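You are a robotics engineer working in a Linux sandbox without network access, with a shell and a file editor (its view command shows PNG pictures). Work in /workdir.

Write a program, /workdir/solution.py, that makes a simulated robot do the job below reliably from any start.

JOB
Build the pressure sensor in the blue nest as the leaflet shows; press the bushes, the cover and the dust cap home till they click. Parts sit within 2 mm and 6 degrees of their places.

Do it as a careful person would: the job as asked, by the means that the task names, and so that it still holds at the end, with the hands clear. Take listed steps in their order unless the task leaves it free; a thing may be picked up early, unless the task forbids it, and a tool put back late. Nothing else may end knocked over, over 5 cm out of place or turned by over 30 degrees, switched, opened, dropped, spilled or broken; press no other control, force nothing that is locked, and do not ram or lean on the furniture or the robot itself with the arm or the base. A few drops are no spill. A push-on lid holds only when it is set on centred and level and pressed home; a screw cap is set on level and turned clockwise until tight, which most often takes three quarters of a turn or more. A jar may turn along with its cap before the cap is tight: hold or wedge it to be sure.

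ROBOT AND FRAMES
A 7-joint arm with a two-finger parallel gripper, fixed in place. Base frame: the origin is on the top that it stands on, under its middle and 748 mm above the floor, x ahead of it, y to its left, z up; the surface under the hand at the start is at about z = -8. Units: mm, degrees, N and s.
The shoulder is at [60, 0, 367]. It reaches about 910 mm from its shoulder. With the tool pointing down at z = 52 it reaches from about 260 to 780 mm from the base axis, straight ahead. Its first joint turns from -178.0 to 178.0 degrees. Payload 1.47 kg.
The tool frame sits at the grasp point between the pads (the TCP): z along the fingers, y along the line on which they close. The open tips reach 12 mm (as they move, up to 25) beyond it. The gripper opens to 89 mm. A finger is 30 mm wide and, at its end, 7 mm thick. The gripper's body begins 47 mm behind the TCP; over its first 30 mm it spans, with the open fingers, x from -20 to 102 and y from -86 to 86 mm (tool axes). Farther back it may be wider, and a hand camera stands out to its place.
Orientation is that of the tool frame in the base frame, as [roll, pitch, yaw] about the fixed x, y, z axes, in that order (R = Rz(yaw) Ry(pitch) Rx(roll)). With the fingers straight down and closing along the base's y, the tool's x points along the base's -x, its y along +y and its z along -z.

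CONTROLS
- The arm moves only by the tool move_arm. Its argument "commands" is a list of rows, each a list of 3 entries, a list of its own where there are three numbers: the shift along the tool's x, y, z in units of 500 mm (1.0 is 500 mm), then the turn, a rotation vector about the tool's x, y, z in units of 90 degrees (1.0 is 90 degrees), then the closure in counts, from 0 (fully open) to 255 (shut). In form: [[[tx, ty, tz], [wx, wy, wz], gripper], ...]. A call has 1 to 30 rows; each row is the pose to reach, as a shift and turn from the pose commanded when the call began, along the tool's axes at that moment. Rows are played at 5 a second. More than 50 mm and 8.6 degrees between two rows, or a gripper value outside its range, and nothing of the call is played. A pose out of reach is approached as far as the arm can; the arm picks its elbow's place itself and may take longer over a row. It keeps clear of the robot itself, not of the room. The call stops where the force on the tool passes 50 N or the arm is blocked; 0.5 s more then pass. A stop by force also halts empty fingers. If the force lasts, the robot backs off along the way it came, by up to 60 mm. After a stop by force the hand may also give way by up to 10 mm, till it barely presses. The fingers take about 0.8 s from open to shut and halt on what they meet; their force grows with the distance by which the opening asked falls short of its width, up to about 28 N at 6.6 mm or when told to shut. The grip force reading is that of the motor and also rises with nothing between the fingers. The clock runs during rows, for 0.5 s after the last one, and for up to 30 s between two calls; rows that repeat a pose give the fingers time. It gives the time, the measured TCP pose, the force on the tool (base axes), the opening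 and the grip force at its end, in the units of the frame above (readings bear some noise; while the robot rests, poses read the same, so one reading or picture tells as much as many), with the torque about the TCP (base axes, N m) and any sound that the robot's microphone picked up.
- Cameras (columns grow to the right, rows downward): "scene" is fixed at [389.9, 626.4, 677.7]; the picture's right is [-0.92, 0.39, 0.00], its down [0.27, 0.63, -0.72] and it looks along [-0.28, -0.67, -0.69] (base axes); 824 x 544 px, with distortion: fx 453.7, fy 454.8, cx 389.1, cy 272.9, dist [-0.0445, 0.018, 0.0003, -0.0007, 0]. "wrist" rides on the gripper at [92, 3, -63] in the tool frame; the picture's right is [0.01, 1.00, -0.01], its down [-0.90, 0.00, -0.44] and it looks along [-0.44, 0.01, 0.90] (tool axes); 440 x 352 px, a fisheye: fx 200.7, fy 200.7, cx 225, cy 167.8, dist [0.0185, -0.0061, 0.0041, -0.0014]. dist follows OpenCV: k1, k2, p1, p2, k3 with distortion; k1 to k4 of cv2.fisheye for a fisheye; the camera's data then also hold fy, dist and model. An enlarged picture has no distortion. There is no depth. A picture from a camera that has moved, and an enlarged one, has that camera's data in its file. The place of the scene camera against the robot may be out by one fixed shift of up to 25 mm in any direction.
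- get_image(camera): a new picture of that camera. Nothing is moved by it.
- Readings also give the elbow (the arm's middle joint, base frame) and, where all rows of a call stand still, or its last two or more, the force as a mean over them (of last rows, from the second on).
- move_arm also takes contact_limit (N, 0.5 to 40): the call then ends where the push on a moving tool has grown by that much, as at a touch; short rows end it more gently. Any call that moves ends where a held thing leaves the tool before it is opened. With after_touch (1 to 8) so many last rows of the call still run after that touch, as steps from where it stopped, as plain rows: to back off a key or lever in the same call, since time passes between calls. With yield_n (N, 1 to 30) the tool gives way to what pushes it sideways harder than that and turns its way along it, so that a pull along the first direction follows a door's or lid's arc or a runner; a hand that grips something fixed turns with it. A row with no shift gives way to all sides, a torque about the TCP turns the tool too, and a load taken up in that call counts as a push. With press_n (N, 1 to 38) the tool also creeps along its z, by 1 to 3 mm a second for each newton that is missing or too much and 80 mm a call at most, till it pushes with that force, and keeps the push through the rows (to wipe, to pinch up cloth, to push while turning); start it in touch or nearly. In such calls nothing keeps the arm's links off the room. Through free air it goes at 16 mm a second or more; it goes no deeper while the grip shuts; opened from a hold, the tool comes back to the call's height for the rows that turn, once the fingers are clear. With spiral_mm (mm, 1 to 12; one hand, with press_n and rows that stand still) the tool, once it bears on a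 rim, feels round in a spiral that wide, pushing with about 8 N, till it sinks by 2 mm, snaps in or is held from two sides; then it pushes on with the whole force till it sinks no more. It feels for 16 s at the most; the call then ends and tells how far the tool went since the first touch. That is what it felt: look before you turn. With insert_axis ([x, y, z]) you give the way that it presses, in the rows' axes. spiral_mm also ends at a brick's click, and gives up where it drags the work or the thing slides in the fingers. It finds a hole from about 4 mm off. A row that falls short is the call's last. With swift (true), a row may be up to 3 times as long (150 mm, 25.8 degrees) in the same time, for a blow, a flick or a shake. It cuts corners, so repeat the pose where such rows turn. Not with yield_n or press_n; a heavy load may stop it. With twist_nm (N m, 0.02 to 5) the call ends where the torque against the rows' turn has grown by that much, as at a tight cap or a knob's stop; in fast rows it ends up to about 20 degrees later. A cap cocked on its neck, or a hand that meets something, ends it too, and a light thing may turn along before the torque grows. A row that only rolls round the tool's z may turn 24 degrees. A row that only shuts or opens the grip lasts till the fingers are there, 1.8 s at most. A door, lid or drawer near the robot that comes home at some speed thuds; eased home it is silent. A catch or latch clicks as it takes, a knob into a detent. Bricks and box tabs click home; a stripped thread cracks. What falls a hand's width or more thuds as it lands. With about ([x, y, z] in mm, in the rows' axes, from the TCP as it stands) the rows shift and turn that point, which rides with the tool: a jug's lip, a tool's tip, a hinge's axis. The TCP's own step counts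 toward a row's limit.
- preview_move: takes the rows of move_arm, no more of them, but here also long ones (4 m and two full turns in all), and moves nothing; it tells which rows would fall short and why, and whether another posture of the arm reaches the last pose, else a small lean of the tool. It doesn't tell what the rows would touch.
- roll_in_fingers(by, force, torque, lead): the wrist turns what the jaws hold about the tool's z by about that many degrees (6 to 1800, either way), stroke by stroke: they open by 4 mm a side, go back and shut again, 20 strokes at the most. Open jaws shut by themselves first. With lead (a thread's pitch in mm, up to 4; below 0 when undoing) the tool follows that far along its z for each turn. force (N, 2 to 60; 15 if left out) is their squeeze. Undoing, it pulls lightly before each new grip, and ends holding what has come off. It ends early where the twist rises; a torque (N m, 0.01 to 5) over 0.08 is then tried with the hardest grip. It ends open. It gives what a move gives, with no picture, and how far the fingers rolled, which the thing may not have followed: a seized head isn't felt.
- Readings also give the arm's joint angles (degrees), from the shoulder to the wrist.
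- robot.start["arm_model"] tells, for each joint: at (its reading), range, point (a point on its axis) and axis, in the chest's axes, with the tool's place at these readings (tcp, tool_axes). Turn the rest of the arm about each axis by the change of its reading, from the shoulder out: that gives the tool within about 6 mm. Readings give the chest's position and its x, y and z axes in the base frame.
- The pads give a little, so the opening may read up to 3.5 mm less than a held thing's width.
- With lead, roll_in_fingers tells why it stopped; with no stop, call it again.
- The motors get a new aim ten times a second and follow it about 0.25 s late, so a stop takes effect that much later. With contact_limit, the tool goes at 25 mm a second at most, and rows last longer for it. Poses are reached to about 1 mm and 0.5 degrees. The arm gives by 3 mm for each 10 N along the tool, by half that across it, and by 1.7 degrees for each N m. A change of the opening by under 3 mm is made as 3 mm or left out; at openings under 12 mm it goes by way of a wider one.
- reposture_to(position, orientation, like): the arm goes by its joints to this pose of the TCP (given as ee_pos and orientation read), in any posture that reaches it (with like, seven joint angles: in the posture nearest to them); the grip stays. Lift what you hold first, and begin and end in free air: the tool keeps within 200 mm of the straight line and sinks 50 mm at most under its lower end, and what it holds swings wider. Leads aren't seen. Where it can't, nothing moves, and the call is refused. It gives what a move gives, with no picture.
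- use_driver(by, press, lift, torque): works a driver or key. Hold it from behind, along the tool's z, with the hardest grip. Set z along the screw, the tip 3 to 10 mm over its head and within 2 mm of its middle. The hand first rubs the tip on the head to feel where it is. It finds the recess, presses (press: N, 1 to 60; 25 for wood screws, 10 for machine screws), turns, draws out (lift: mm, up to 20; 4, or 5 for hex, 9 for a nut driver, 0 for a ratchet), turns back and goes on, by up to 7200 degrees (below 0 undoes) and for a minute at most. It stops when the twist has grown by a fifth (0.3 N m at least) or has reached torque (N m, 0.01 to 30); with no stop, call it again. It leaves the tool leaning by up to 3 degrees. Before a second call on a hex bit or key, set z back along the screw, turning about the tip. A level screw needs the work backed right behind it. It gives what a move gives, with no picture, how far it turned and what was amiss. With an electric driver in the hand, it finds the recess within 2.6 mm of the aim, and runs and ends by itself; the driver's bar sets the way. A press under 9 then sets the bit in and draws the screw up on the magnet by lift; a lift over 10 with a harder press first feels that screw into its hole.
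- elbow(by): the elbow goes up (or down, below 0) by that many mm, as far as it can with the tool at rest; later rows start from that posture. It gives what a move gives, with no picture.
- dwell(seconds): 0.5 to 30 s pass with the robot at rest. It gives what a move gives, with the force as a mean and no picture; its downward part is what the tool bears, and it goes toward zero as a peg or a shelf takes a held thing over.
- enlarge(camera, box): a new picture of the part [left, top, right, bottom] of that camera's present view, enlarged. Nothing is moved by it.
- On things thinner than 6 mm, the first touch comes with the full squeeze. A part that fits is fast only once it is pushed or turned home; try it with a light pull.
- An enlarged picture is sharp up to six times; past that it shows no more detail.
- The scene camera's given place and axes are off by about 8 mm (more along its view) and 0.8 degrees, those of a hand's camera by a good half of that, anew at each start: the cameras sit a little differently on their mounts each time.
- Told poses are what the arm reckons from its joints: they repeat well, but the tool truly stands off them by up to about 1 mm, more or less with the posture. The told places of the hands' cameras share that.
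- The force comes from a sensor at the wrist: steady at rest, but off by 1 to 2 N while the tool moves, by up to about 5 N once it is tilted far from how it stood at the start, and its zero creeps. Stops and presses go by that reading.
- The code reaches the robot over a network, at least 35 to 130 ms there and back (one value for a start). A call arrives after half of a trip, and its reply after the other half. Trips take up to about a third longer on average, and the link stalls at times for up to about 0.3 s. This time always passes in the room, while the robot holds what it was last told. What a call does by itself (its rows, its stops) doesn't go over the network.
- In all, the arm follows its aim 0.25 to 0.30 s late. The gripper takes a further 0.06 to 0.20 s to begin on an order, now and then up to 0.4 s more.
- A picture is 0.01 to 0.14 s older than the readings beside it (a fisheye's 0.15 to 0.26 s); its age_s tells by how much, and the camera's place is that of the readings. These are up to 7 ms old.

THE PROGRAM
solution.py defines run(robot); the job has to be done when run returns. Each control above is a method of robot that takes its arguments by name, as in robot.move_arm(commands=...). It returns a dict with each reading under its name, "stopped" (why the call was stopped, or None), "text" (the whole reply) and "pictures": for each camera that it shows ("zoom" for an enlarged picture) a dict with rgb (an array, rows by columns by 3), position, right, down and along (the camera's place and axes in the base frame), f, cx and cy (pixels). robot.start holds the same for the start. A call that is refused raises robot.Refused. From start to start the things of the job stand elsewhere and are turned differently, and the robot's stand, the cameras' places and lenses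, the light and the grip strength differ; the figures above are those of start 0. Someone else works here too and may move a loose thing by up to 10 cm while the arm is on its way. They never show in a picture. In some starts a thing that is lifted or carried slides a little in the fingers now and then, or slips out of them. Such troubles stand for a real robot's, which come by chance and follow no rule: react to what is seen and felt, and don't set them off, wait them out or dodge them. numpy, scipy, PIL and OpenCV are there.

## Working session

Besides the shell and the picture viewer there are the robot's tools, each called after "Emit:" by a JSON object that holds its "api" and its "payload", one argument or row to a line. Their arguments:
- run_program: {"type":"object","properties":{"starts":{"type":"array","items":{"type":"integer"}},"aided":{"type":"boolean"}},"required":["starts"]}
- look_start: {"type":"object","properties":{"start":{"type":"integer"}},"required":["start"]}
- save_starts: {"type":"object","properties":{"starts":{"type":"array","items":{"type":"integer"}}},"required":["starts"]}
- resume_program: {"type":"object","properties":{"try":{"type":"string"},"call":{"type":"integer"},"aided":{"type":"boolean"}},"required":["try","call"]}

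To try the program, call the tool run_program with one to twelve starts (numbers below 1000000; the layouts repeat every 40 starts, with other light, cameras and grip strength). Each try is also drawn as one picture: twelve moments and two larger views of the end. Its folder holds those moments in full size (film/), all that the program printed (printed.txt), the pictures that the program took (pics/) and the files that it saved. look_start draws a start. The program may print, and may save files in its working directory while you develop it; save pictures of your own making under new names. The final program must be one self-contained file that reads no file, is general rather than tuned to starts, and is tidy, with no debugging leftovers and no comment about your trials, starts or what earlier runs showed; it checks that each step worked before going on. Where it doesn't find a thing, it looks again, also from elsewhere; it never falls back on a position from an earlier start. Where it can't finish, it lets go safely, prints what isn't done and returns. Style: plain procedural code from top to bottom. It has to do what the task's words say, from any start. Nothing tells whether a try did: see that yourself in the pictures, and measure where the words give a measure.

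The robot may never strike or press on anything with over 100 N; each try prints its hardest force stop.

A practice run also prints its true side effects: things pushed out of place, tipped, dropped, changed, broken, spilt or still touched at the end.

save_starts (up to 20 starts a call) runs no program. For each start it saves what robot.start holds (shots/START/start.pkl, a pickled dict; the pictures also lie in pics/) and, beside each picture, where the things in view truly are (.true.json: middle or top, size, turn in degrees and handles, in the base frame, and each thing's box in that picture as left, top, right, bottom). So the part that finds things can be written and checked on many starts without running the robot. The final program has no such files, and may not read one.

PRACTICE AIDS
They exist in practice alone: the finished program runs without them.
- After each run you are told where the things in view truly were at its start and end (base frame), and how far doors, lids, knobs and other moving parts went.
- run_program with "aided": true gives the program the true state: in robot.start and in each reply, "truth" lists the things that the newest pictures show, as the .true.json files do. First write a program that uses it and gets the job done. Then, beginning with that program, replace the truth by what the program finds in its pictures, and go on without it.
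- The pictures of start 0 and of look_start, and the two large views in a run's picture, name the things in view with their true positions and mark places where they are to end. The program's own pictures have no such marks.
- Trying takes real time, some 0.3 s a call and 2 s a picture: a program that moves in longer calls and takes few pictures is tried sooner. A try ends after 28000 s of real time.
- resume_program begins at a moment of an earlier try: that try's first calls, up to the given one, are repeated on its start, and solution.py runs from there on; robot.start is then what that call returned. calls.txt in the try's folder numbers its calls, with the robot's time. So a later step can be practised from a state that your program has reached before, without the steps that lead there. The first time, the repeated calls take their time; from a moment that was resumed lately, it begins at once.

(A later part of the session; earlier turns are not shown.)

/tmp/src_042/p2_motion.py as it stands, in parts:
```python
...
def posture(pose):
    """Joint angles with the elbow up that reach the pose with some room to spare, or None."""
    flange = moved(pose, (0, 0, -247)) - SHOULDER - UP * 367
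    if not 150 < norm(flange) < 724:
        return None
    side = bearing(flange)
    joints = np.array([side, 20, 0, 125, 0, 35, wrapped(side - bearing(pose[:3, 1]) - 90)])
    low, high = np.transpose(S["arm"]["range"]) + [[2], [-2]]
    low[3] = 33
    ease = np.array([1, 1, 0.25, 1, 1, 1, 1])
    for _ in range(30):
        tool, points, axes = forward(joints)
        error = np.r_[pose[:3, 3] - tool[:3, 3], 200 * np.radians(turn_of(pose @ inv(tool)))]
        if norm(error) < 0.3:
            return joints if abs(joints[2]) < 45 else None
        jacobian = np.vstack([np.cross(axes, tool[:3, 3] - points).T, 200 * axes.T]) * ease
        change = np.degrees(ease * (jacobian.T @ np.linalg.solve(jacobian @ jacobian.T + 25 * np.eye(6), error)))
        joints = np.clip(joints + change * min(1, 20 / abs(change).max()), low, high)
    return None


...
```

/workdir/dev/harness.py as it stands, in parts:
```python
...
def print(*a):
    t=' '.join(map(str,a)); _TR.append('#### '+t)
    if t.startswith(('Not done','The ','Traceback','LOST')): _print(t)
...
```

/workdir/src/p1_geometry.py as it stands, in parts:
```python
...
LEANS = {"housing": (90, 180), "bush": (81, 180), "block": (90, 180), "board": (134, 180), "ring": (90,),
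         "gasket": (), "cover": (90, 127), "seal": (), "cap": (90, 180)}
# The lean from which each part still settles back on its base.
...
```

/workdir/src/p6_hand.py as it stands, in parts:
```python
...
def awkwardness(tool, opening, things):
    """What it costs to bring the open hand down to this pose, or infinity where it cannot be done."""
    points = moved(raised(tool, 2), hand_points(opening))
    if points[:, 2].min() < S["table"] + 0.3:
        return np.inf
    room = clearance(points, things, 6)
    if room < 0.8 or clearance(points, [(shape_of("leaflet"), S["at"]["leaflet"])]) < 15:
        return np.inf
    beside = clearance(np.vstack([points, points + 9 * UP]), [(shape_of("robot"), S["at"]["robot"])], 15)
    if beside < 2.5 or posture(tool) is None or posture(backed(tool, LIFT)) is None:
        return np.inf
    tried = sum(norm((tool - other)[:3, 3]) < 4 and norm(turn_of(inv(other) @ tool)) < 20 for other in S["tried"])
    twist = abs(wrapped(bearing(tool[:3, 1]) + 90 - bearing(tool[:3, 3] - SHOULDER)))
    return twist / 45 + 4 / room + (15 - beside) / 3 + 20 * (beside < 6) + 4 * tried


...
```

```bash
cd /workdir && awk '/== STEP cover/{p=1} p' runs/044_start151/trace.txt | awk '/TUMBLED/{p=1} p' | head -50 | cut -c1-230; echo ...; tail -30 runs/044_start151/trace.txt | cut -c1-230
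```

```text
#### The TUMBLED cover 132 call 825 1336.2
826 1337.5 rep [75.9, 363.8, 122.5] [-179.8, 15.0, 87.5] F[0.2, 0.2, -0.5] w23.2 g0.0 j[85, 13, 3, 137, -1, 44, 0]   
827 1338.3 mov [75.7, 363.7, 122.4] [-179.8, 15.0, 87.5] F[0.2, 0.4, -0.4] w23.2 g0.1 j[85, 13, 3, 137, -1, 44, 0]   
####   see [188] 0.95 lean 133.3 err [ 0.1 -0.3  0.3] tilt 133
#### cover misfit [252.4   5.1 146.4] t 1338.3
829 1341.3 mov [75.7, 363.8, 122.4] [-179.8, 15.0, 87.5] F[0.2, 0.3, -0.6] w64.4 g0.1 j[85, 13, 3, 137, -1, 44, 0]   
830 1343.2 rep [38.4, 382.6, 100.1] [179.8, 43.2, -179.0] F[1.6, 0.3, -1.2] w64.4 g0.2 j[112, 24, 0, 133, -52, 55, -26]   
####    REFUSED reposture_to it found no way there; nothing moved [ 38. 383.  69.] [115.  30.  -3. 131. -53.  51. -24.]
831 1344.2 rep [38.3, 383.1, 150.4] [179.8, 43.1, -178.9] F[1.4, 0.5, -1.1] w64.4 g0.0 j[111, 16, 2, 134, -48, 60, -32]   
832 1345.0 rep [38.1, 383.1, 150.0] [179.9, 43.2, -178.9] F[1.5, 0.4, -0.8] w64.4 g0.0 j[111, 16, 2, 134, -48, 60, -32]   
####    REFUSED reposture_to it found no way there; nothing moved [ 38. 383.  69.] [115.  30.  -3. 131. -53.  51. -24.]
####    REFUSED reposture_to it found no way there; nothing moved [ 38. 383. 230.] [116.   5.  -2. 134. -43.  68. -41.]
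####    REFUSED reposture_to it found no way there; nothing moved [ 38. 383. 380.] [118.  -8.  -1. 123. -38.  88. -55.]
833 1347.0 rep [76.8, 391.5, 314.4] [179.8, -0.1, 87.6] F[0.2, 0.2, 0.0] w64.4 g0.0 j[85, -14, 2, 134, 0, 60, 0]   
834 1347.8 mov [76.9, 391.5, 314.0] [179.7, 0.0, 87.7] F[0.0, 0.0, -0.1] w64.4 g0.1 j[85, -14, 2, 134, 0, 60, 0]   
####    rec 190 housing [(0, 0.26, -29), (95, 0.36, 24), (172, 0.27, -8), (24, 0.27, -22), (34, 0.26, -32), (59, 0.25, -28)]
####    rec 190 cover [(0, 0.25, -11), (91, 0.31, 2), (132, 0.84, 80)]
####   see [190] 0.84 lean 132.0 err [-0.4 -0.1  0. ] tilt 133
837 1363.4 rep [75.5, 364.0, 121.3] [-179.8, 15.2, 87.7] F[0.4, 0.6, -0.2] w64.4 g0.0 j[83, 14, 5, 137, -1, 45, 1]   
838 1364.2 mov [75.4, 363.8, 121.4] [180.0, 15.0, 87.7] F[0.5, 0.5, -0.1] w64.4 g0.1 j[83, 13, 5, 137, -2, 44, 1]   
####   see [191] 0.96 lean 133.3 err [-0.1 -0.4  0.2] tilt 133
#### cover misfit [252.5   5.1 146.4] t 1364.2
840 1367.7 rep [42.6, 382.6, 100.1] [-179.7, 43.3, -178.4] F[1.2, -0.2, -1.2] w64.4 g0.1 j[111, 24, 0, 133, -52, 55, -27]   
####    REFUSED reposture_to it found no way there; nothing moved [ 43. 383.  73.] [114.  29.  -3. 132. -53.  51. -24.]
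841 1368.7 rep [42.2, 382.7, 150.3] [-179.9, 43.2, -178.6] F[1.5, 0.0, -0.9] w64.4 g0.1 j[110, 16, 2, 135, -49, 60, -32]   
842 1369.5 rep [42.3, 382.9, 150.0] [-179.8, 43.3, -178.6] F[1.4, 0.1, -1.0] w64.4 g0.1 j[110, 16, 2, 134, -49, 60, -32]   
####    REFUSED reposture_to it found no way there; nothing moved [ 43. 383.  73.] [114.  29.  -3. 132. -53.  51. -24.]
####    REFUSED reposture_to it found no way there; nothing moved [ 43. 383. 230.] [115.   5.  -2. 134. -43.  68. -41.]
####    REFUSED reposture_to it found no way there; nothing moved [ 43. 383. 380.] [117.  -8.  -1. 123. -39.  87. -55.]
843 1371.5 rep [77.1, 391.2, 314.0] [-179.7, 0.1, 87.6] F[0.1, -0.2, -0.2] w64.4 g0.1 j[86, -14, 2, 134, 1, 60, -1]   
844 1372.3 mov [76.9, 391.4, 314.2] [-179.8, 0.1, 87.7] F[0.0, -0.1, -0.2] w64.4 g0.1 j[86, -14, 2, 134, 1, 60, -1]   
####    rec 193 housing [(0, 0.26, -27), (95, 0.35, 22), (173, 0.25, -16), (7, 0.25, -39), (35, 0.27, -28), (60, 0.23, -47)]
####    rec 193 cover [(0, 0.27, -8), (91, 0.3, 0), (131, 0.78, 74)]
####   see [193] 0.78 lean 130.6 err [-0.9  0.4  1.1] tilt 133
847 1387.2 rep [74.4, 364.2, 123.1] [-179.9, 15.0, 87.8] F[0.4, 0.3, -0.2] w64.4 g0.1 j[84, 13, 4, 137, -1, 45, 1]   
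848 1388.0 mov [74.4, 364.1, 123.4] [-179.9, 14.9, 87.8] F[0.5, 0.6, -0.1] w64.4 g0.0 j[84, 13, 4, 137, -1, 45, 1]   
####   see [194] 0.96 lean 133.2 err [-0.2 -0.3  0.2] tilt 133
#### cover misfit [252.6   5.1 146.4] t 1388.0
850 1391.4 rep [34.0, 382.9, 99.9] [-179.9, 43.3, -178.8] F[1.5, 0.1, -0.9] w64.4 g0.0 j[112, 25, 0, 132, -51, 55, -26]   
####    REFUSED reposture_to it found no way there; nothing moved [ 34. 383.  73.] [115.  29.  -3. 131. -52.  52. -24.]
####    REFUSED reposture_to it found no way there; nothing moved [ 34. 383. 150.] [116.  16.  -2. 134. -47.  59. -32.]
####    REFUSED reposture_to it found no way there; nothing moved [ 34. 383. 230.] [117.   5.  -2. 133. -42.  69. -41.]
####    REFUSED reposture_to it found no way there; nothing moved [ 34. 383. 380.] [118.  -8.  -1. 123. -38.  88. -55.]
851 1393.5 rep [76.3, 391.9, 314.0] [-180.0, -0.1, 87.5] F[0.1, 0.0, -0.5] w64.4 g0.0 j[86, -14, 2, 134, 0, 60, 0]   
852 1394.3 mov [76.6, 392.0, 314.1] [179.9, -0.1, 87.6] F[0.0, 0.1, -0.3] w64.4 g0.1 j[86, -14, 2, 134, 0, 60, 0]   
####    rec 196 housing [(0, 0.26, -31), (95, 0.35, 21), (173, 0.25, -17), (22, 0.27, -23), (39, 0.28, -14), (59, 0.25, -28)]
####    rec 196 cover [(0, 0.25, -12), (91, 0.31, 3), (131, 0.77, 71)]
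####   see [196] 0.77 lean 130.5 err [-1.2 -0.5 -0.9] tilt 133
855 1409.0 rep [74.7, 363.3, 121.2] [179.9, 15.2, 87.5] F[0.2, 0.0, -0.5] w64.4 g0.1 j[84, 14, 4, 137, -1, 45, 1]   
856 1409.8 mov [74.7, 363.2, 121.1] [179.9, 15.0, 87.5] F[0.2, 0.3, -0.3] w64.4 g0.0 j[84, 13, 4, 137, -1, 44, 1]   
...
982 1692.0 rep [60.0, 383.3, 150.1] [179.6, 33.0, -178.7] F[1.6, 0.6, -1.4] w53.6 g27.4 j[101, 10, 4, 140, -46, 48, -40]   
####    REFUSED reposture_to it found no way there; nothing moved [ 77. 404. 150.] [108.  57.  -2.  81. -29. 112. 159.]
983 1693.2 rep [60.8, 383.2, 230.1] [179.4, 33.1, -178.8] F[1.5, 0.6, -1.4] w53.6 g26.7 j[100, -2, 6, 139, -38, 58, -50]   
####    REFUSED reposture_to it found no way there; nothing moved [ 77. 404. 230.] [108.  47.  -1.  84. -31. 118. 155.]
984 1694.6 rep [59.8, 383.5, 380.8] [179.2, 33.1, -179.0] F[1.6, 0.5, -1.4] w53.6 g27.5 j[106, -14, 3, 126, -32, 79, -64]   
####    REFUSED reposture_to it found no way there; nothing moved [ 77. 404. 380.] [109.  35.  -1.  79. -37. 132. 145.]
####    REFUSED reposture_to it found no way there; nothing moved [ 48. 370.  65.] [112.  64.  -2.  84. -27. 103. 164.]
####    REFUSED reposture_to it found no way there; nothing moved [ 48. 370. 100.] [112.  58.  -2.  88. -27. 105. 163.]
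####    REFUSED reposture_to it found no way there; nothing moved [ 48. 370. 150.] [112.  51.  -1.  91. -28. 108. 162.]
####    REFUSED reposture_to it found no way there; nothing moved [ 48. 370. 230.] [113.  42.  -1.  94. -29. 114. 158.]
####    REFUSED reposture_to it found no way there; nothing moved [ 48. 370. 380.] [114.  29.  -1.  89. -34. 130. 149.]
####    REFUSED reposture_to it found no way there; nothing moved [ 42. 357.  65.] [124.  53.  -3. 109. -44.  86. 165.]
####    REFUSED reposture_to it found no way there; nothing moved [ 42. 357. 100.] [124.  47.  -2. 112. -44.  88. 164.]
####    REFUSED reposture_to it found no way there; nothing moved [ 42. 357. 150.] [124.  39.  -2. 115. -44.  92. 161.]
####    REFUSED reposture_to it found no way there; nothing moved [ 42. 357. 230.] [125.  28.  -2. 118. -44.  99. 155.]
####    REFUSED reposture_to it found no way there; nothing moved [ 42. 357. 380.] [126.  11.  -1. 115. -47. 113. 142.]
####    REFUSED reposture_to it found no way there; nothing moved [ 67. 421.  65.] [118.  59.  -3.  95. -46.  90. 159.]
####    REFUSED reposture_to it found no way there; nothing moved [ 67. 421. 100.] [118.  54.  -3.  99. -47.  92. 158.]
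####    REFUSED reposture_to it found no way there; nothing moved [ 67. 421. 150.] [118.  46.  -2. 102. -47.  95. 155.]
####    REFUSED reposture_to it found no way there; nothing moved [ 67. 421. 230.] [118.  35.  -2. 106. -48. 100. 150.]
####    REFUSED reposture_to it found no way there; nothing moved [ 67. 421. 380.] [119.  20.  -2. 103. -51. 113. 137.]
985 1703.8 mov [60.4, 383.4, 264.7] [179.2, 33.1, -179.0] F[1.3, 0.2, -1.3] w53.6 g27.4 j[103, -6, 4, 137, -36, 63, -54] {'contact_limit': 4}  
986 1710.5 mov [60.4, 383.2, 149.4] [179.2, 33.1, -179.0] F[1.4, 0.6, -1.3] w53.6 g27.1 j[100, 10, 4, 140, -47, 48, -39] {'contact_limit': 4}  
987 1716.8 mov [60.4, 384.0, 44.0] [179.1, 33.1, -179.0] F[1.1, 0.6, -0.3] w53.6 g28.0 j[106, 29, -3, 135, -58, 37, -25] {'contact_limit': 4} stopped in row 29: the force on the tool changed by as much as was asked; the commanded 
988 1718.0 mov [60.5, 383.6, 43.8] [179.4, 33.1, -178.8] F[1.8, 0.5, -1.2] w60.4 g0.0 j[106, 29, -3, 135, -58, 37, -25]   
989 1719.3 mov [60.6, 383.2, 53.5] [179.4, 33.1, -178.8] F[1.6, 0.6, -1.0] w60.4 g0.0 j[105, 27, -3, 136, -57, 38, -27]   
990 1720.8 mov [60.5, 382.9, 95.5] [179.4, 33.1, -178.8] F[1.4, 0.5, -1.2] w60.4 g0.1 j[104, 20, -1, 139, -52, 42, -32]   
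991 1722.0 rep [59.9, 383.8, 260.3] [179.2, 32.9, -178.6] F[1.4, 0.5, -0.8] w60.4 g0.1 j[102, -5, 5, 138, -36, 62, -54]   
992 1723.4 mov [60.0, 383.3, 260.1] [179.3, 33.0, -178.6] F[1.5, 0.5, -1.1] w88.7 g0.1 j[102, -6, 5, 138, -36, 62, -54]   
#### Not done: the cover could not be fitted, nor what follows it.
```

View /workdir/runs/044_start151/film.png

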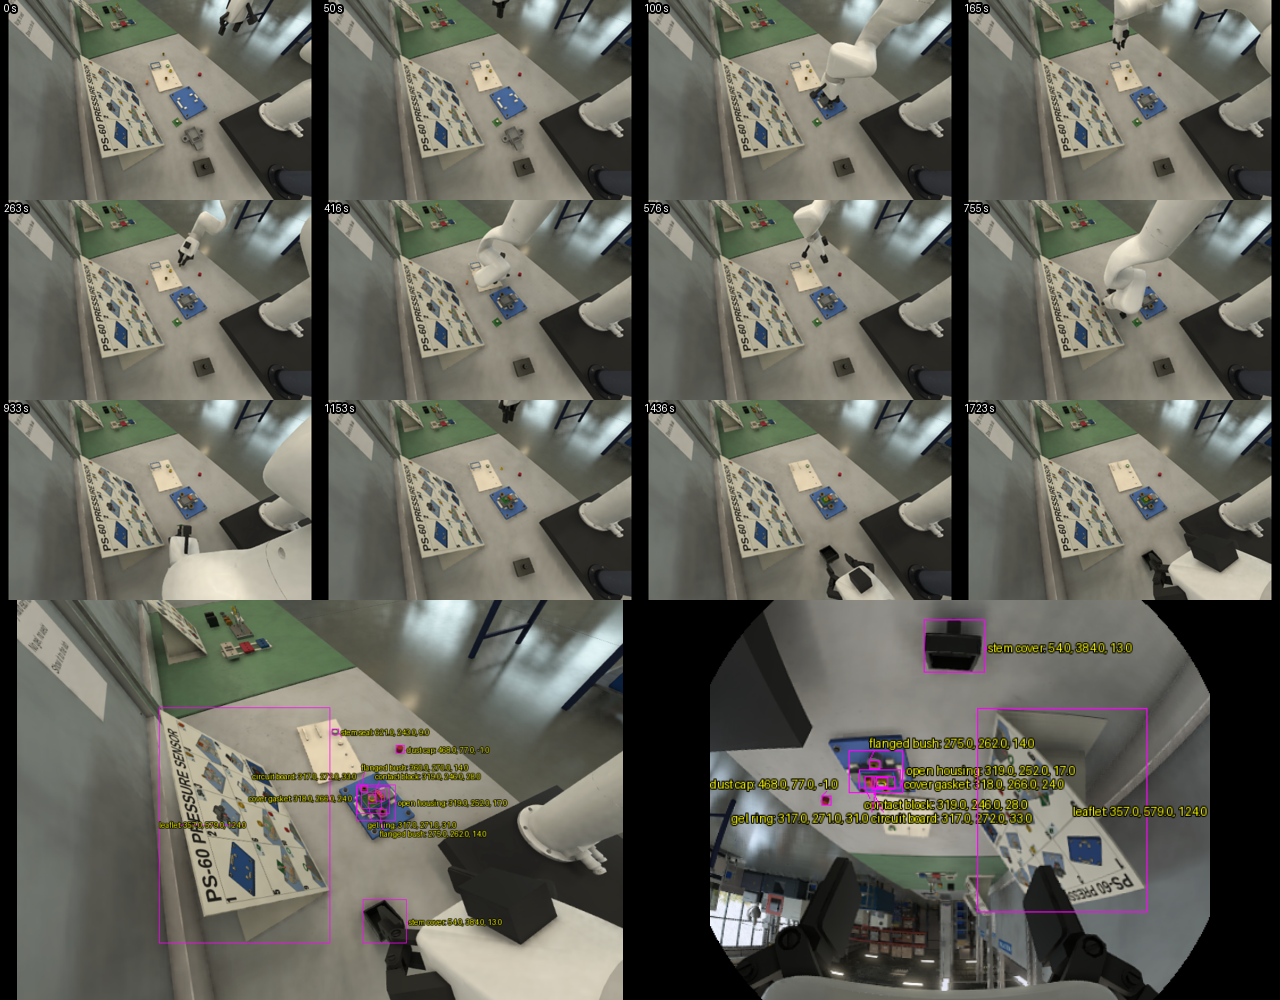

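```bash
cd /workdir && grep -h "REFUSED" runs/04[1-4]*/trace.txt | sed 's/.*nothing moved//' | awk '{print}' | python3 -c "
import sys,re,numpy as np
R=[np.array(re.findall(r'-?\d+',l),float) for l in sys.stdin]
R=np.array([r for r in R if len(r)==10]); print(len(R))
import collections
print(sorted(collections.Counter((R[:,3]//5*5).astype(int).tolist()).items()))
for r in R[(abs(R[:,3])<100)][::3]: print(r.astype(int))
"
grep -h " rep " runs/04[1-4]*/trace.txt | sed 's/.*j\[//; s/,.*//' | sort -n | uniq -c | awk '$2>100||$2<-85{printf "%s:%s ",$2,$1}'
```

```text
249
[(-115, 3), (-105, 3), (-90, 3), (-85, 8), (-80, 3), (-75, 16), (-70, 3), (-65, 8), (-60, 1), (-50, 4), (-45, 3), (-40, 13), (-35, 53), (-30, 4), (-25, 34), (-15, 3), (0, 2), (10, 3), (45, 2), (50, 3), (55, 3), (60, 1), (100, 4), (105, 6), (110, 15), (115, 39), (120, 3), (125, 6)]
[337 100  94  14  52   4 175  -1 -92  -5]
[257 -89 278 -24 -54   0 166   0  68   2]
[257 -89 278 -24 -54   0 166   0  68   2]
[214 -69 272 -23 -88   0 179   0  80   3]
[214 -69 380 -23 -78   0 159   0  89   3]
[ 139 -254  320  -73  -42    0  154    0   68    0]
[ 139 -254  320  -73  -42    0  154    0   68    0]
[ 122 -199  316  -73  -70    0  168    0   72    0]
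[ 122 -199  380  -73  -67    0  157    0   81    0]
[257 -89 278 -24 -54   0 166   0  68   2]
[215 -69 272 -23 -88   0 179   0  80   3]
[215 -69 272 -23 -88   0 179   0  80   3]
[ 388 -182  100  -47   56    1   88   24  102 -164]
[ 205 -520  100  -49   61   -3   82  -55   88  145]
[415 -91 100 -30  28   2 124  29  62  22]
[ 142 -336  100  -43   28   -3  138  -62   64  165]
[ 135 -370  100  -69   43   -1  101  -13   85  169]
[ 101 -328  100  -80    7    5  156  100    7 -123]
[ 192 -392   72  -83   32    2  121   27   52   26]
[ 192 -392  230  -84   12    1  119   22   72   35]
[ 225 -389  100  -61   34   -1  111  -12   65  -15]
[ 281 -153  319  -35  -41    0  153    0   68    1]
[ 233 -156  380  -38  -48    0  146   -4   85  -52]
[ 234 -120  315  -34  -70    0  168    0   72    1]
[ 281 -153  319  -35  -41    0  153    0   68    1]
[ 281 -153  319  -35  -41    0  153    0   68    1]
[ 234 -120  315  -34  -70    0  168    0   72    1]
[ 233 -156  380  -38  -47    0  146   -4   85  -52]
[ 281 -153  319  -35  -41    0  153    0   68    1]
[ 234 -120  315  -34  -70    0  168    0   72    1]
[ 234 -120  315  -34  -70    0  168    0   72    1]
[ 284 -147  319  -33  -41    0  153    0   68    1]
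[ 217 -120  380  -25  -48    0  146  -10   94  -41]
[ 237 -116  315  -33  -70    0  168    0   72    1]
[ 224 -107  276  -33  -61    0  169    0   72    1]
[ 224 -107  276  -33  -61    0  169    0   72    1]
[ 215 -130  249  -40  -57    0  172    0   65    1]
[ 215 -130  380  -40  -58    0  151    0   87    1]
[ 285 -145  319  -33  -41    0  153    0   68    1]
[ 238 -114  315  -32  -70    0  168    0   72    1]
[ 238 -114  315  -32  -70    0  168    0   72    1]
[525 170 150  49  37  -4 117 -73  74 152]
[262 -93 278 -25 -52   0 165   0  67   1]
[220 -73 273 -24 -86   0 178   0  77   2]
[220 -73 273 -24 -86   0 178   0  77   2]
[ 199 -516  230  -75   10    6  130  105    5 -115]
[ 199 -516  230  -75   10    6  130  105    5 -115]
[ 199 -516  230  -75   10    6  130  105    5 -115]
[ 376 -170  150  -38    3    2  148   33   38   52]
[ 393 -161  380  -25  -49    0  165   -8   26   11]
[ 393 -172  150  -33   15    1  128   11   58   17]
[ 411 -106  380  -21  -44    0  156   13   40  156]
[ 168 -366   67  -62   66   -1   74  -16  108  168]
[ 174 -371   75  -62   57   -1   85  -15   97  169]
[ 200 -331  380  -77  -57   -1  179  -47   -3   45]
[415 269 100  50  21  -4 136 -72  31 -44]
[400 439 150  59  24  -5 123 -66  22 -76]
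-110:2 -109:1 -107:1 -106:3 -104:1 -102:2 -100:1 -97:1 -96:2 -95:1 -94:4 -93:3 -92:6 -91:6 -90:1 -89:4 -88:2 -87:4 -86:3 101:1 102:2 104:2 106:6 107:1 108:2 109:2 110:9 111:9 112:6 113:3 
```

```bash
cd /workdir && cat dev/ed.py | head -30; python3 - <<'E'
import re
p='src/p2_motion.py'; s=open(p).read()
s=s.replace("    low[3] = 33\n","    # The elbow stays bent, and the upper arm keeps off the mast.\n    low[3], high[0] = 33, 105\n"); open(p,'w').write(s)
p='src/p6_hand.py'; s=open(p).read()
s=s.replace("norm((tool - other)[:3, 3]) < 4 and","norm((tool - other)[:3, 3]) < 13 and"); open(p,'w').write(s)
p='src/p1_geometry.py'; s=open(p).read()
s=s.replace('"cover": (90, 127)','"cover": (90, 133)'); open(p,'w').write(s)
E
sh mk.sh; (timeout 560 python3 dev/d4.py 0 20 > /tmp/d4a.txt 2>&1 & timeout 560 python3 dev/d4.py 20 40 > /tmp/d4b.txt 2>&1; wait); cat /tmp/d4a.txt /tmp/d4b.txt | cut -c1-200
```

```text
import glob
def sub(a,b):
    fs=[f for f in sorted(glob.glob('/workdir/src/p*.py')) if a in open(f).read()]
    assert len(fs)==1,(a,fs)
    s=open(fs[0]).read(); assert s.count(a)==1,(a,s.count(a)); open(fs[0],'w').write(s.replace(a,b))
def redef(name,text):
    import re
    for f in sorted(glob.glob('/workdir/src/p*.py')):
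        s=open(f).read(); m=re.search(r'^def %s\(.*?(?=\n\n\n)'%name,s,re.S|re.M)
        if m:
            t=text.strip('\n')
            open(f,'w').write(s[:m.start()]+t+s[m.end()+(0 if t else 3):]); return
    raise KeyError(name)
0  | bush 2 tilted 10
1 
2  | board tilted 20
3  | bush 2 tilted 10
4 
5  | bush 1 (8s) tilted 20 | cover tilted 10
6  | housing tilted 10 | bush 2 tilted 10
7  | cap (21s) (w20 40>32 c5 f0 L8)
8  | block (w10 20>20 c3 f0 L0) | gasket tilted 10
9 
10 
11  | cover tilted 20
12  | bush 1 tilted 10 | cap (9s) tilted 20
13  | block tilted 20
14  | bush 2 tilted 20 | cap tilted 10
15  | cover (13s) tilted 20
16  | cap tilted 10
17  | bush 1 tilted 10 | bush 2 tilted 20 | block tilted 20
18  | board tilted 10
19  | housing tilted 10 | bush 1 tilted 10
20  | housing tilted 20 | ring tilted 20 | seal (8s) tilted 10 | cap (20s) (w20 30>22 c7 f0 L8)
21  | gasket tilted 10 | cover (13s) tilted 10
22 
23  | cap tilted 10
24 
25  | bush 2 tilted 20 | board tilted 10 | cap (18s) (w20 30>22 c30 f0 L8)
26  | bush 1 (20s) (w16 30>30 c8 f0 L0) | seal (10s) tilted 10
27  | bush 1 tilted 10
28  | cover tilted 10
29  | bush 1 tilted 20
30 
31  | bush 2 tilted 10
32  | housing tilted 10 | gasket tilted 20 | seal tilted 10
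33  | housing tilted 10
34  | cover (9s) tilted 20 | cap (9s) tilted 20
35  | board (15s) (w12 30>17 c3 f0 L13)
36  | gasket tilted 20 | cap (19s) (w20 30>22 c4 f0 L8)
37  | housing tilted 20 | cover tilted 20
38 
39 
```

Emit:
{"api": "run_program", "payload": {
  "starts": [113,114,115,116,117,127,128,139,140,145,146,125],
  "aided": true
}}

```text
start 113: the program ran to its end; ended at 1004 s after 664 calls; force stops 0; side effects: none; picture: runs/045_start113/film.png
truly, at the start (base frame, mm): open housing middle [202.0, 154.0, 6.0], turned 68.0 degrees; contact block middle [338.0, 86.0, 3.0], turned 34.0 degrees; circuit board middle [571.0, -34.0, 9.0], turned 20.0 degrees; gel ring middle [568.0, -157.0, 13.0], turned -56.0 degrees; cover gasket middle [676.0, -180.0, 11.0], turned 100.0 degrees; stem seal middle [596.0, -199.0, 11.0], turned -58.0 degrees; stem cover middle [259.0, 340.0, 17.0], turned 127.0 degrees; flanged bush middle [419.0, 81.0, 2.0], turned -142.0 degrees; flanged bush middle [584.0, -379.0, 2.0], turned 99.0 degrees; dust cap middle [531.0, -371.0, 2.0], turned -83.0 degrees; kitting board middle [602.0, -131.0, 3.0], turned -56.0 degrees
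truly, at the end (base frame, mm): open housing middle [381.0, -30.0, 19.0], turned -45.0 degrees; cover gasket middle [390.0, -20.0, 24.0], turned 135.0 degrees; stem seal middle [390.0, -21.0, 52.0], turned -43.0 degrees; stem cover middle [390.0, -20.0, 50.0], turned 135.0 degrees; flanged bush middle [361.0, 9.0, 16.0], turned 147.0 degrees; flanged bush middle [419.0, -49.0, 16.0], turned -151.0 degrees; dust cap middle [390.0, -20.0, 69.0], turned -38.0 degrees; leaflet middle [614.0, 192.0, 126.0], turned -49.0 degrees; kitting board middle [603.0, -131.0, 3.0], turned -56.0 degrees
LOST bush 1 0.0 [ 585. -379.   43.]
LOST board 0.0 [571. -34.  54.]
LOST gasket 0.0 [540. -68.  65.]
The sensor is built.
real 1447 cpu 247

start 114: the program ran to its end; ended at 804 s after 540 calls; force stops 0; side effects: none; picture: runs/045_start114/film.png
truly, at the start (base frame, mm): open housing middle [245.0, -154.0, 11.0], turned -123.0 degrees; contact block middle [310.0, -255.0, 8.0], turned 3.0 degrees; circuit board middle [-2.0, -459.0, 6.0], turned -84.0 degrees; gel ring middle [90.0, -568.0, 17.0], turned -99.0 degrees; cover gasket middle [146.0, -650.0, 16.0], turned 95.0 degrees; stem seal middle [83.0, -616.0, 16.0], turned -91.0 degrees; stem cover middle [206.0, -13.0, 21.0], turned 129.0 degrees; flanged bush middle [296.0, -363.0, 7.0], turned 120.0 degrees; flanged bush middle [263.0, -568.0, 7.0], turned 28.0 degrees; dust cap middle [230.0, -748.0, 7.0], turned -45.0 degrees; kitting board middle [131.0, -572.0, 8.0], turned -99.0 degrees
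truly, at the end (base frame, mm): open housing middle [177.0, -308.0, 23.0], turned -97.0 degrees; cover gasket middle [189.0, -309.0, 28.0], turned 83.0 degrees; stem seal middle [189.0, -309.0, 55.0], turned -68.0 degrees; stem cover middle [190.0, -310.0, 53.0], turned 83.0 degrees; flanged bush middle [194.0, -271.0, 20.0], turned 87.0 degrees; flanged bush middle [185.0, -348.0, 20.0], turned 13.0 degrees; dust cap middle [190.0, -310.0, 70.0], turned -37.0 degrees; leaflet middle [481.0, -469.0, 132.0], turned -106.0 degrees; kitting board middle [131.0, -572.0, 8.0], turned -99.0 degrees
The sensor is built.
real 1223 cpu 180

start 115: the program ran to its end; ended at 618 s after 402 calls; force stops 0; side effects: none; picture: runs/045_start115/film.png
truly, at the start (base frame, mm): open housing middle [35.0, 325.0, 10.0], turned -180.0 degrees; contact block middle [422.0, 491.0, 6.0], turned -14.0 degrees; circuit board middle [670.0, 528.0, 4.0], turned -23.0 degrees; gel ring middle [591.0, 279.0, 16.0], turned 25.0 degrees; cover gasket middle [635.0, 387.0, 14.0], turned -152.0 degrees; stem seal middle [638.0, 302.0, 14.0], turned -142.0 degrees; stem cover middle [164.0, 379.0, 21.0], turned -123.0 degrees; flanged bush middle [517.0, 141.0, 5.0], turned 109.0 degrees; flanged bush middle [376.0, 164.0, 5.0], turned -47.0 degrees; dust cap middle [328.0, 132.0, 5.0], turned -5.0 degrees; leaflet middle [143.0, 586.0, 129.0], turned 20.0 degrees; kitting board middle [570.0, 318.0, 6.0], turned 25.0 degrees
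truly, at the end (base frame, mm): open housing middle [291.0, 267.0, 22.0], turned 7.0 degrees; contact block middle [292.0, 261.0, 32.0], turned 7.0 degrees; circuit board middle [289.0, 286.0, 38.0], turned 7.0 degrees; gel ring middle [288.0, 286.0, 36.0], turned 89.0 degrees; cover gasket middle [290.0, 280.0, 28.0], turned -173.0 degrees; stem seal middle [638.0, 302.0, 14.0], turned -142.0 degrees; stem cover middle [254.0, 446.0, 21.0], turned -134.0 degrees; flanged bush middle [331.0, 285.0, 19.0], turned 104.0 degrees; flanged bush middle [248.0, 276.0, 19.0], turned -70.0 degrees; dust cap middle [328.0, 132.0, 5.0], turned -5.0 degrees; leaflet middle [143.0, 586.0, 129.0], turned 20.0 degrees; kitting board middle [570.0, 318.0, 6.0], turned 25.0 degrees
LOST cover 0.0 [164. 377.  49.]
LOST cover 0.0 [274. 298.  62.]
Traceback (most recent call last):
  File "solution.py", line 1571, in run
    try: _run(_W(robot))
         ~~~~^^^^^^^^^^^
  File "solution.py", line 1531, in run
    trouble = build()
  File "solution.py", line 1513, in build
    if not assemble(name):
           ~~~~~~~~^^^^^^
  File "solution.py", line 1589, in assemble
    return _assemble(name)
  File "solution.py", line 1492, in assemble
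    if hold is None or not pick(name, hold):
                           ~~~~^^^^^^^^^^^^
  File "solution.py", line 1254, in pick
    if not sight(name):
           ~~~~~^^^^^^
  File "solution.py", line 1023, in sight
    found, tumbled = recognise(picture, kind_of(name), middle_of(name), 8)
                     ~~~~~~~~~^^^^^^^^^^^^^^^^^^^^^^^^^^^^^^^^^^^^^^^^^^^^
  File "solution.py", line 906, in recognise
    fits = [fit(angle) for angle in (0,) + (LEANS[kind] if handled or kind in HUES else ())]
            ~~~^^^^^^^
  File "solution.py", line 903, in fit
    return match(picture, form, guesses, reach, (3, 3, 5, 4, 4, 4) if angle else (3, 3, 5, 0.3, 0.3, 4), others)[1]
           ~~~~~^^^^^^^^^^^^^^^^^^^^^^^^^^^^^^^^^^^^^^^^^^^^^^^^^^^^^^^^^^^^^^^^^^^^^^^^^^^^^^^^^^^^^^^^^^^^^^^^
  File "solution.py", line 664, in match
    small = cv2.resize(picture[form["layer"]], None, fx=shrink, fy=shrink, interpolation=cv2.INTER_AREA)
cv2.error: OpenCV(4.12.0) /io/opencv/modules/imgproc/src/resize.cpp:4211: error: (-215:Assertion failed) inv_scale_x > 0 in function 'resize'


real 842 cpu 123

start 116: the program ran to its end; ended at 774 s after 539 calls; force stops 0; side effects: none; picture: runs/045_start116/film.png
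truly, at the start (base frame, mm): open housing middle [306.0, 320.0, 9.0], turned 93.0 degrees; contact block middle [580.0, 343.0, 6.0], turned -52.0 degrees; circuit board middle [494.0, 60.0, 4.0], turned 80.0 degrees; gel ring middle [695.0, 149.0, 16.0], turned 5.0 degrees; cover gasket middle [768.0, 229.0, 14.0], turned -171.0 degrees; stem seal middle [748.0, 154.0, 14.0], turned -164.0 degrees; stem cover middle [105.0, 336.0, 20.0], turned -87.0 degrees; flanged bush middle [469.0, 300.0, 5.0], turned 154.0 degrees; flanged bush middle [289.0, 183.0, 5.0], turned 126.0 degrees; dust cap middle [853.0, 131.0, 4.0], turned 102.0 degrees; kitting board middle [689.0, 193.0, 5.0], turned 5.0 degrees; leaflet middle [407.0, 530.0, 129.0], turned -3.0 degrees
truly, at the end (base frame, mm): open housing middle [411.0, 225.0, 22.0], turned -7.0 degrees; cover gasket middle [412.0, 238.0, 28.0], turned 173.0 degrees; stem seal middle [412.0, 239.0, 56.0], turned -142.0 degrees; stem cover middle [412.0, 239.0, 54.0], turned 173.0 degrees; flanged bush middle [454.0, 234.0, 19.0], turned 102.0 degrees; flanged bush middle [371.0, 244.0, 19.0], turned 73.0 degrees; dust cap middle [412.0, 239.0, 73.0], turned 104.0 degrees; leaflet middle [407.0, 530.0, 129.0], turned -3.0 degrees; kitting board middle [689.0, 193.0, 5.0], turned 5.0 degrees
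The sensor is built.
real 1134 cpu 160

start 117: the program ran to its end; ended at 982 s after 563 calls; force stops 0; side effects: none; picture: runs/045_start117/film.png
truly, at the start (base frame, mm): open housing middle [137.0, 773.0, 4.0], turned 14.0 degrees; contact block middle [19.0, 448.0, 1.0], turned -41.0 degrees; circuit board middle [345.0, 394.0, -1.0], turned 141.0 degrees; gel ring middle [172.0, 365.0, 10.0], turned -94.0 degrees; cover gasket middle [236.0, 285.0, 9.0], turned -92.0 degrees; stem seal middle [169.0, 317.0, 9.0], turned 67.0 degrees; stem cover middle [246.0, 760.0, 14.0], turned -108.0 degrees; flanged bush middle [85.0, 499.0, 0.0], turned -8.0 degrees; flanged bush middle [271.0, 455.0, 8.0], turned -175.0 degrees; dust cap middle [-24.0, 496.0, 0.0], turned 99.0 degrees; kitting board middle [213.0, 364.0, 1.0], turned -94.0 degrees
truly, at the end (base frame, mm): open housing middle [185.0, 576.0, 16.0], turned -84.0 degrees; contact block middle [180.0, 575.0, 25.0], turned -85.0 degrees; circuit board middle [203.0, 577.0, 30.0], turned -84.0 degrees; gel ring middle [203.0, 577.0, 28.0], turned -159.0 degrees; cover gasket middle [201.0, 582.0, 28.0], turned -93.0 degrees; stem seal middle [169.0, 317.0, 9.0], turned 67.0 degrees; stem cover middle [246.0, 760.0, 14.0], turned -108.0 degrees; flanged bush middle [194.0, 615.0, 13.0], turned -13.0 degrees; flanged bush middle [202.0, 538.0, 13.0], turned -143.0 degrees; dust cap middle [-24.0, 496.0, 0.0], turned 99.0 degrees; kitting board middle [213.0, 364.0, 1.0], turned -94.0 degrees; leaflet middle [537.0, 652.0, 125.0], turned -75.0 degrees
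LOST housing 0.0 [346. 576.  99.]
LOST gasket 0.0 [212. 550.  56.]
LOST gasket 0.0 [228. 527.  22.]
Not done: the gasket could not be fitted, nor what follows it.
real 1494 cpu 367

start 127: the program ran to its end; ended at 1156 s after 562 calls; force stops 0; side effects: none; picture: runs/045_start127/film.png
truly, at the start (base frame, mm): open housing middle [267.0, 420.0, 12.0], turned -98.0 degrees; contact block middle [409.0, 395.0, 9.0], turned -98.0 degrees; circuit board middle [693.0, 141.0, 7.0], turned 33.0 degrees; gel ring middle [597.0, 245.0, 19.0], turned -5.0 degrees; cover gasket middle [679.0, 314.0, 17.0], turned 13.0 degrees; stem seal middle [647.0, 240.0, 17.0], turned 155.0 degrees; stem cover middle [190.0, 244.0, 23.0], turned -100.0 degrees; flanged bush middle [607.0, 385.0, 8.0], turned 120.0 degrees; flanged bush middle [665.0, 18.0, 8.0], turned 26.0 degrees; dust cap middle [768.0, 436.0, 8.0], turned 7.0 degrees; kitting board middle [599.0, 287.0, 9.0], turned -5.0 degrees
truly, at the end (base frame, mm): open housing middle [158.0, 146.0, 12.0], turned 2.0 degrees; contact block middle [347.0, 222.0, 21.0], turned -70.0 degrees; circuit board middle [693.0, 141.0, 7.0], turned 33.0 degrees; gel ring middle [597.0, 245.0, 19.0], turned -5.0 degrees; cover gasket middle [679.0, 314.0, 17.0], turned 13.0 degrees; stem seal middle [647.0, 240.0, 17.0], turned 155.0 degrees; stem cover middle [190.0, 255.0, 23.0], turned -120.0 degrees; flanged bush middle [119.0, 132.0, 15.0], turned -89.0 degrees; flanged bush middle [199.0, 135.0, 15.0], turned -20.0 degrees; dust cap middle [768.0, 436.0, 8.0], turned 7.0 degrees; kitting board middle [599.0, 287.0, 9.0], turned -5.0 degrees; leaflet middle [407.0, 604.0, 132.0],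 turned 3.0 degrees
LOST block 0.0 [332. 272.  59.]
Not done: the block could not be fitted, nor what follows it.
real 1690 cpu 448

start 128: the program ran to its end; ended at 835 s after 572 calls; force stops 0; side effects: none; picture: runs/045_start128/film.png
truly, at the start (base frame, mm): open housing middle [392.0, -20.0, 7.0], turned -57.0 degrees; contact block middle [809.0, -248.0, 3.0], turned -37.0 degrees; circuit board middle [547.0, -21.0, 1.0], turned 126.0 degrees; gel ring middle [593.0, -356.0, 14.0], turned -64.0 degrees; cover gasket middle [697.0, -394.0, 11.0], turned -68.0 degrees; stem seal middle [616.0, -404.0, 11.0], turned 109.0 degrees; stem cover middle [249.0, 116.0, 18.0], turned -134.0 degrees; flanged bush middle [403.0, -260.0, 2.0], turned -83.0 degrees; flanged bush middle [659.0, -161.0, 2.0], turned -25.0 degrees; dust cap middle [333.0, -328.0, 2.0], turned 28.0 degrees
truly, at the end (base frame, mm): open housing middle [465.0, -147.0, 19.0], turned -48.0 degrees; cover gasket middle [476.0, -138.0, 25.0], turned -48.0 degrees; stem seal middle [476.0, -138.0, 54.0], turned 120.0 degrees; stem cover middle [476.0, -138.0, 52.0], turned 132.0 degrees; flanged bush middle [447.0, -106.0, 16.0], turned -103.0 degrees; flanged bush middle [504.0, -170.0, 16.0], turned -56.0 degrees; dust cap middle [476.0, -138.0, 72.0], turned 55.0 degrees; kitting board middle [632.0, -335.0, 3.0], turned -64.0 degrees; leaflet middle [759.0, 99.0, 126.0], turned -48.0 degrees
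The sensor is built.
real 1200 cpu 158

start 139: the program ran to its end; ended at 683 s after 493 calls; force stops 0; side effects: none; picture: runs/045_start139/film.png
truly, at the start (base frame, mm): open housing middle [235.0, 102.0, 10.0], turned -20.0 degrees; contact block middle [425.0, -40.0, 7.0], turned 25.0 degrees; circuit board middle [504.0, -157.0, 13.0], turned -31.0 degrees; gel ring middle [480.0, -251.0, 17.0], turned -36.0 degrees; cover gasket middle [589.0, -241.0, 15.0], turned -39.0 degrees; stem seal middle [521.0, -281.0, 15.0], turned -46.0 degrees; stem cover middle [167.0, 279.0, 21.0], turned 80.0 degrees; flanged bush middle [392.0, 37.0, 6.0], turned -150.0 degrees; flanged bush middle [624.0, -391.0, 6.0], turned -167.0 degrees; dust cap middle [698.0, -217.0, 6.0], turned 109.0 degrees; leaflet middle [507.0, 172.0, 130.0], turned -47.0 degrees
truly, at the end (base frame, mm): open housing middle [303.0, -51.0, 23.0], turned -49.0 degrees; cover gasket middle [312.0, -43.0, 28.0], turned -49.0 degrees; stem seal middle [312.0, -43.0, 56.0], turned -20.0 degrees; stem cover middle [313.0, -43.0, 54.0], turned -49.0 degrees; flanged bush middle [286.0, -12.0, 20.0], turned 155.0 degrees; flanged bush middle [339.0, -73.0, 20.0], turned 170.0 degrees; dust cap middle [313.0, -43.0, 72.0], turned 120.0 degrees; leaflet middle [507.0, 172.0, 130.0], turned -47.0 degrees; kitting board middle [503.0, -215.0, 7.0], turned -36.0 degrees
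The sensor is built.
real 960 cpu 130

start 140: the program ran to its end; ended at 1005 s after 601 calls; force stops 0; side effects: none; picture: runs/045_start140/film.png
truly, at the start (base frame, mm): open housing middle [166.0, 763.0, 10.0], turned -94.0 degrees; contact block middle [116.0, 303.0, 15.0], turned 15.0 degrees; circuit board middle [217.0, 340.0, 13.0], turned -79.0 degrees; gel ring middle [168.0, 201.0, 17.0], turned -67.0 degrees; cover gasket middle [267.0, 162.0, 15.0], turned 114.0 degrees; stem seal middle [188.0, 154.0, 15.0], turned -67.0 degrees; stem cover middle [336.0, 565.0, 21.0], turned -75.0 degrees; flanged bush middle [125.0, 622.0, 6.0], turned -50.0 degrees; flanged bush middle [444.0, 323.0, 6.0], turned 111.0 degrees; dust cap middle [60.0, 232.0, 6.0], turned -98.0 degrees; kitting board middle [207.0, 220.0, 7.0], turned -67.0 degrees
truly, at the end (base frame, mm): open housing middle [200.0, 509.0, 22.0], turned -86.0 degrees; cover gasket middle [213.0, 511.0, 28.0], turned 95.0 degrees; stem seal middle [213.0, 511.0, 56.0], turned -2.0 degrees; stem cover middle [213.0, 510.0, 54.0], turned -86.0 degrees; flanged bush middle [210.0, 551.0, 20.0], turned -47.0 degrees; flanged bush middle [216.0, 470.0, 20.0], turned 125.0 degrees; dust cap middle [213.0, 510.0, 72.0], turned -109.0 degrees; kitting board middle [207.0, 220.0, 7.0], turned -67.0 degrees; leaflet middle [536.0, 587.0, 130.0], turned -72.0 degrees
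The sensor is built.
real 1373 cpu 178

start 145: the program ran to its end; ended at 861 s after 561 calls; force stops 0; side effects: none; picture: runs/045_start145/film.png
truly, at the start (base frame, mm): open housing middle [155.0, 526.0, 11.0], turned -44.0 degrees; contact block middle [370.0, 114.0, 15.0], turned -94.0 degrees; circuit board middle [228.0, -106.0, 5.0], turned 90.0 degrees; gel ring middle [291.0, 108.0, 17.0], turned -80.0 degrees; cover gasket middle [372.0, 49.0, 15.0], turned 94.0 degrees; stem seal middle [299.0, 61.0, 15.0], turned 116.0 degrees; stem cover middle [426.0, 460.0, 21.0], turned -61.0 degrees; flanged bush middle [376.0, 346.0, 7.0], turned -165.0 degrees; flanged bush middle [197.0, 271.0, 7.0], turned 56.0 degrees; dust cap middle [144.0, 127.0, 6.0], turned 142.0 degrees; leaflet middle [604.0, 283.0, 131.0], turned -94.0 degrees; kitting board middle [331.0, 117.0, 7.0], turned -80.0 degrees
truly, at the end (base frame, mm): open housing middle [237.0, 379.0, 22.0], turned -87.0 degrees; cover gasket middle [250.0, 379.0, 27.0], turned 93.0 degrees; stem seal middle [250.0, 380.0, 54.0], turned 163.0 degrees; stem cover middle [250.0, 379.0, 52.0], turned -87.0 degrees; flanged bush middle [248.0, 418.0, 19.0], turned -119.0 degrees; flanged bush middle [252.0, 341.0, 19.0], turned 86.0 degrees; dust cap middle [250.0, 379.0, 69.0], turned 87.0 degrees; kitting board middle [331.0, 117.0, 7.0], turned -80.0 degrees; leaflet middle [604.0, 283.0, 131.0], turned -94.0 degrees
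The sensor is built.
real 1226 cpu 171

start 146: the program ran to its end; ended at 835 s after 579 calls; force stops 0; side effects: none; picture: runs/045_start146/film.png
truly, at the start (base frame, mm): open housing middle [254.0, 582.0, 11.0], turned -9.0 degrees; contact block middle [438.0, 230.0, 8.0], turned 108.0 degrees; circuit board middle [384.0, 416.0, 6.0], turned 108.0 degrees; gel ring middle [213.0, 173.0, 18.0], turned -102.0 degrees; cover gasket middle [273.0, 82.0, 16.0], turned 103.0 degrees; stem seal middle [203.0, 122.0, 16.0], turned 83.0 degrees; stem cover middle [381.0, 615.0, 22.0], turned 155.0 degrees; flanged bush middle [144.0, 208.0, 7.0], turned 118.0 degrees; flanged bush middle [448.0, 126.0, 7.0], turned -166.0 degrees; dust cap middle [325.0, -53.0, 7.0], turned -117.0 degrees; kitting board middle [257.0, 166.0, 8.0], turned -102.0 degrees
truly, at the end (base frame, mm): open housing middle [262.0, 409.0, 24.0], turned -94.0 degrees; cover gasket middle [275.0, 408.0, 30.0], turned 86.0 degrees; stem seal middle [275.0, 408.0, 58.0], turned 106.0 degrees; stem cover middle [276.0, 408.0, 56.0], turned 86.0 degrees; flanged bush middle [273.0, 366.0, 21.0], turned 80.0 degrees; flanged bush middle [279.0, 450.0, 21.0], turned -95.0 degrees; dust cap middle [276.0, 408.0, 75.0], turned -44.0 degrees; kitting board middle [257.0, 167.0, 8.0], turned -102.0 degrees; leaflet middle [600.0, 447.0, 131.0], turned -96.0 degrees
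The sensor is built.
real 1231 cpu 189

start 125: the program ran to its end; ended at 763 s after 533 calls; force stops 0; side effects: none; picture: runs/045_start125/film.png
truly, at the start (base frame, mm): open housing middle [357.0, 8.0, 7.0], turned -169.0 degrees; contact block middle [446.0, -483.0, 3.0], turned 62.0 degrees; circuit board middle [319.0, -388.0, 2.0], turned -36.0 degrees; gel ring middle [502.0, -400.0, 13.0], turned -62.0 degrees; cover gasket middle [597.0, -432.0, 11.0], turned 129.0 degrees; stem seal middle [526.0, -443.0, 11.0], turned -81.0 degrees; stem cover middle [251.0, 87.0, 17.0], turned 127.0 degrees; flanged bush middle [769.0, -275.0, 3.0], turned -114.0 degrees; flanged bush middle [275.0, -283.0, 3.0], turned -158.0 degrees; dust cap middle [551.0, -384.0, 10.0], turned 144.0 degrees; kitting board middle [538.0, -378.0, 3.0], turned -62.0 degrees
truly, at the end (base frame, mm): open housing middle [352.0, -162.0, 19.0], turned -51.0 degrees; cover gasket middle [362.0, -155.0, 24.0], turned 129.0 degrees; stem seal middle [362.0, -154.0, 51.0], turned -69.0 degrees; stem cover middle [362.0, -154.0, 49.0], turned 129.0 degrees; flanged bush middle [337.0, -124.0, 16.0], turned -154.0 degrees; flanged bush middle [387.0, -185.0, 16.0], turned -148.0 degrees; dust cap middle [362.0, -154.0, 67.0], turned 171.0 degrees; leaflet middle [578.0, 113.0, 127.0], turned -47.0 degrees; kitting board middle [538.0, -378.0, 3.0], turned -62.0 degrees
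The sensor is built.
real 1091 cpu 144
```

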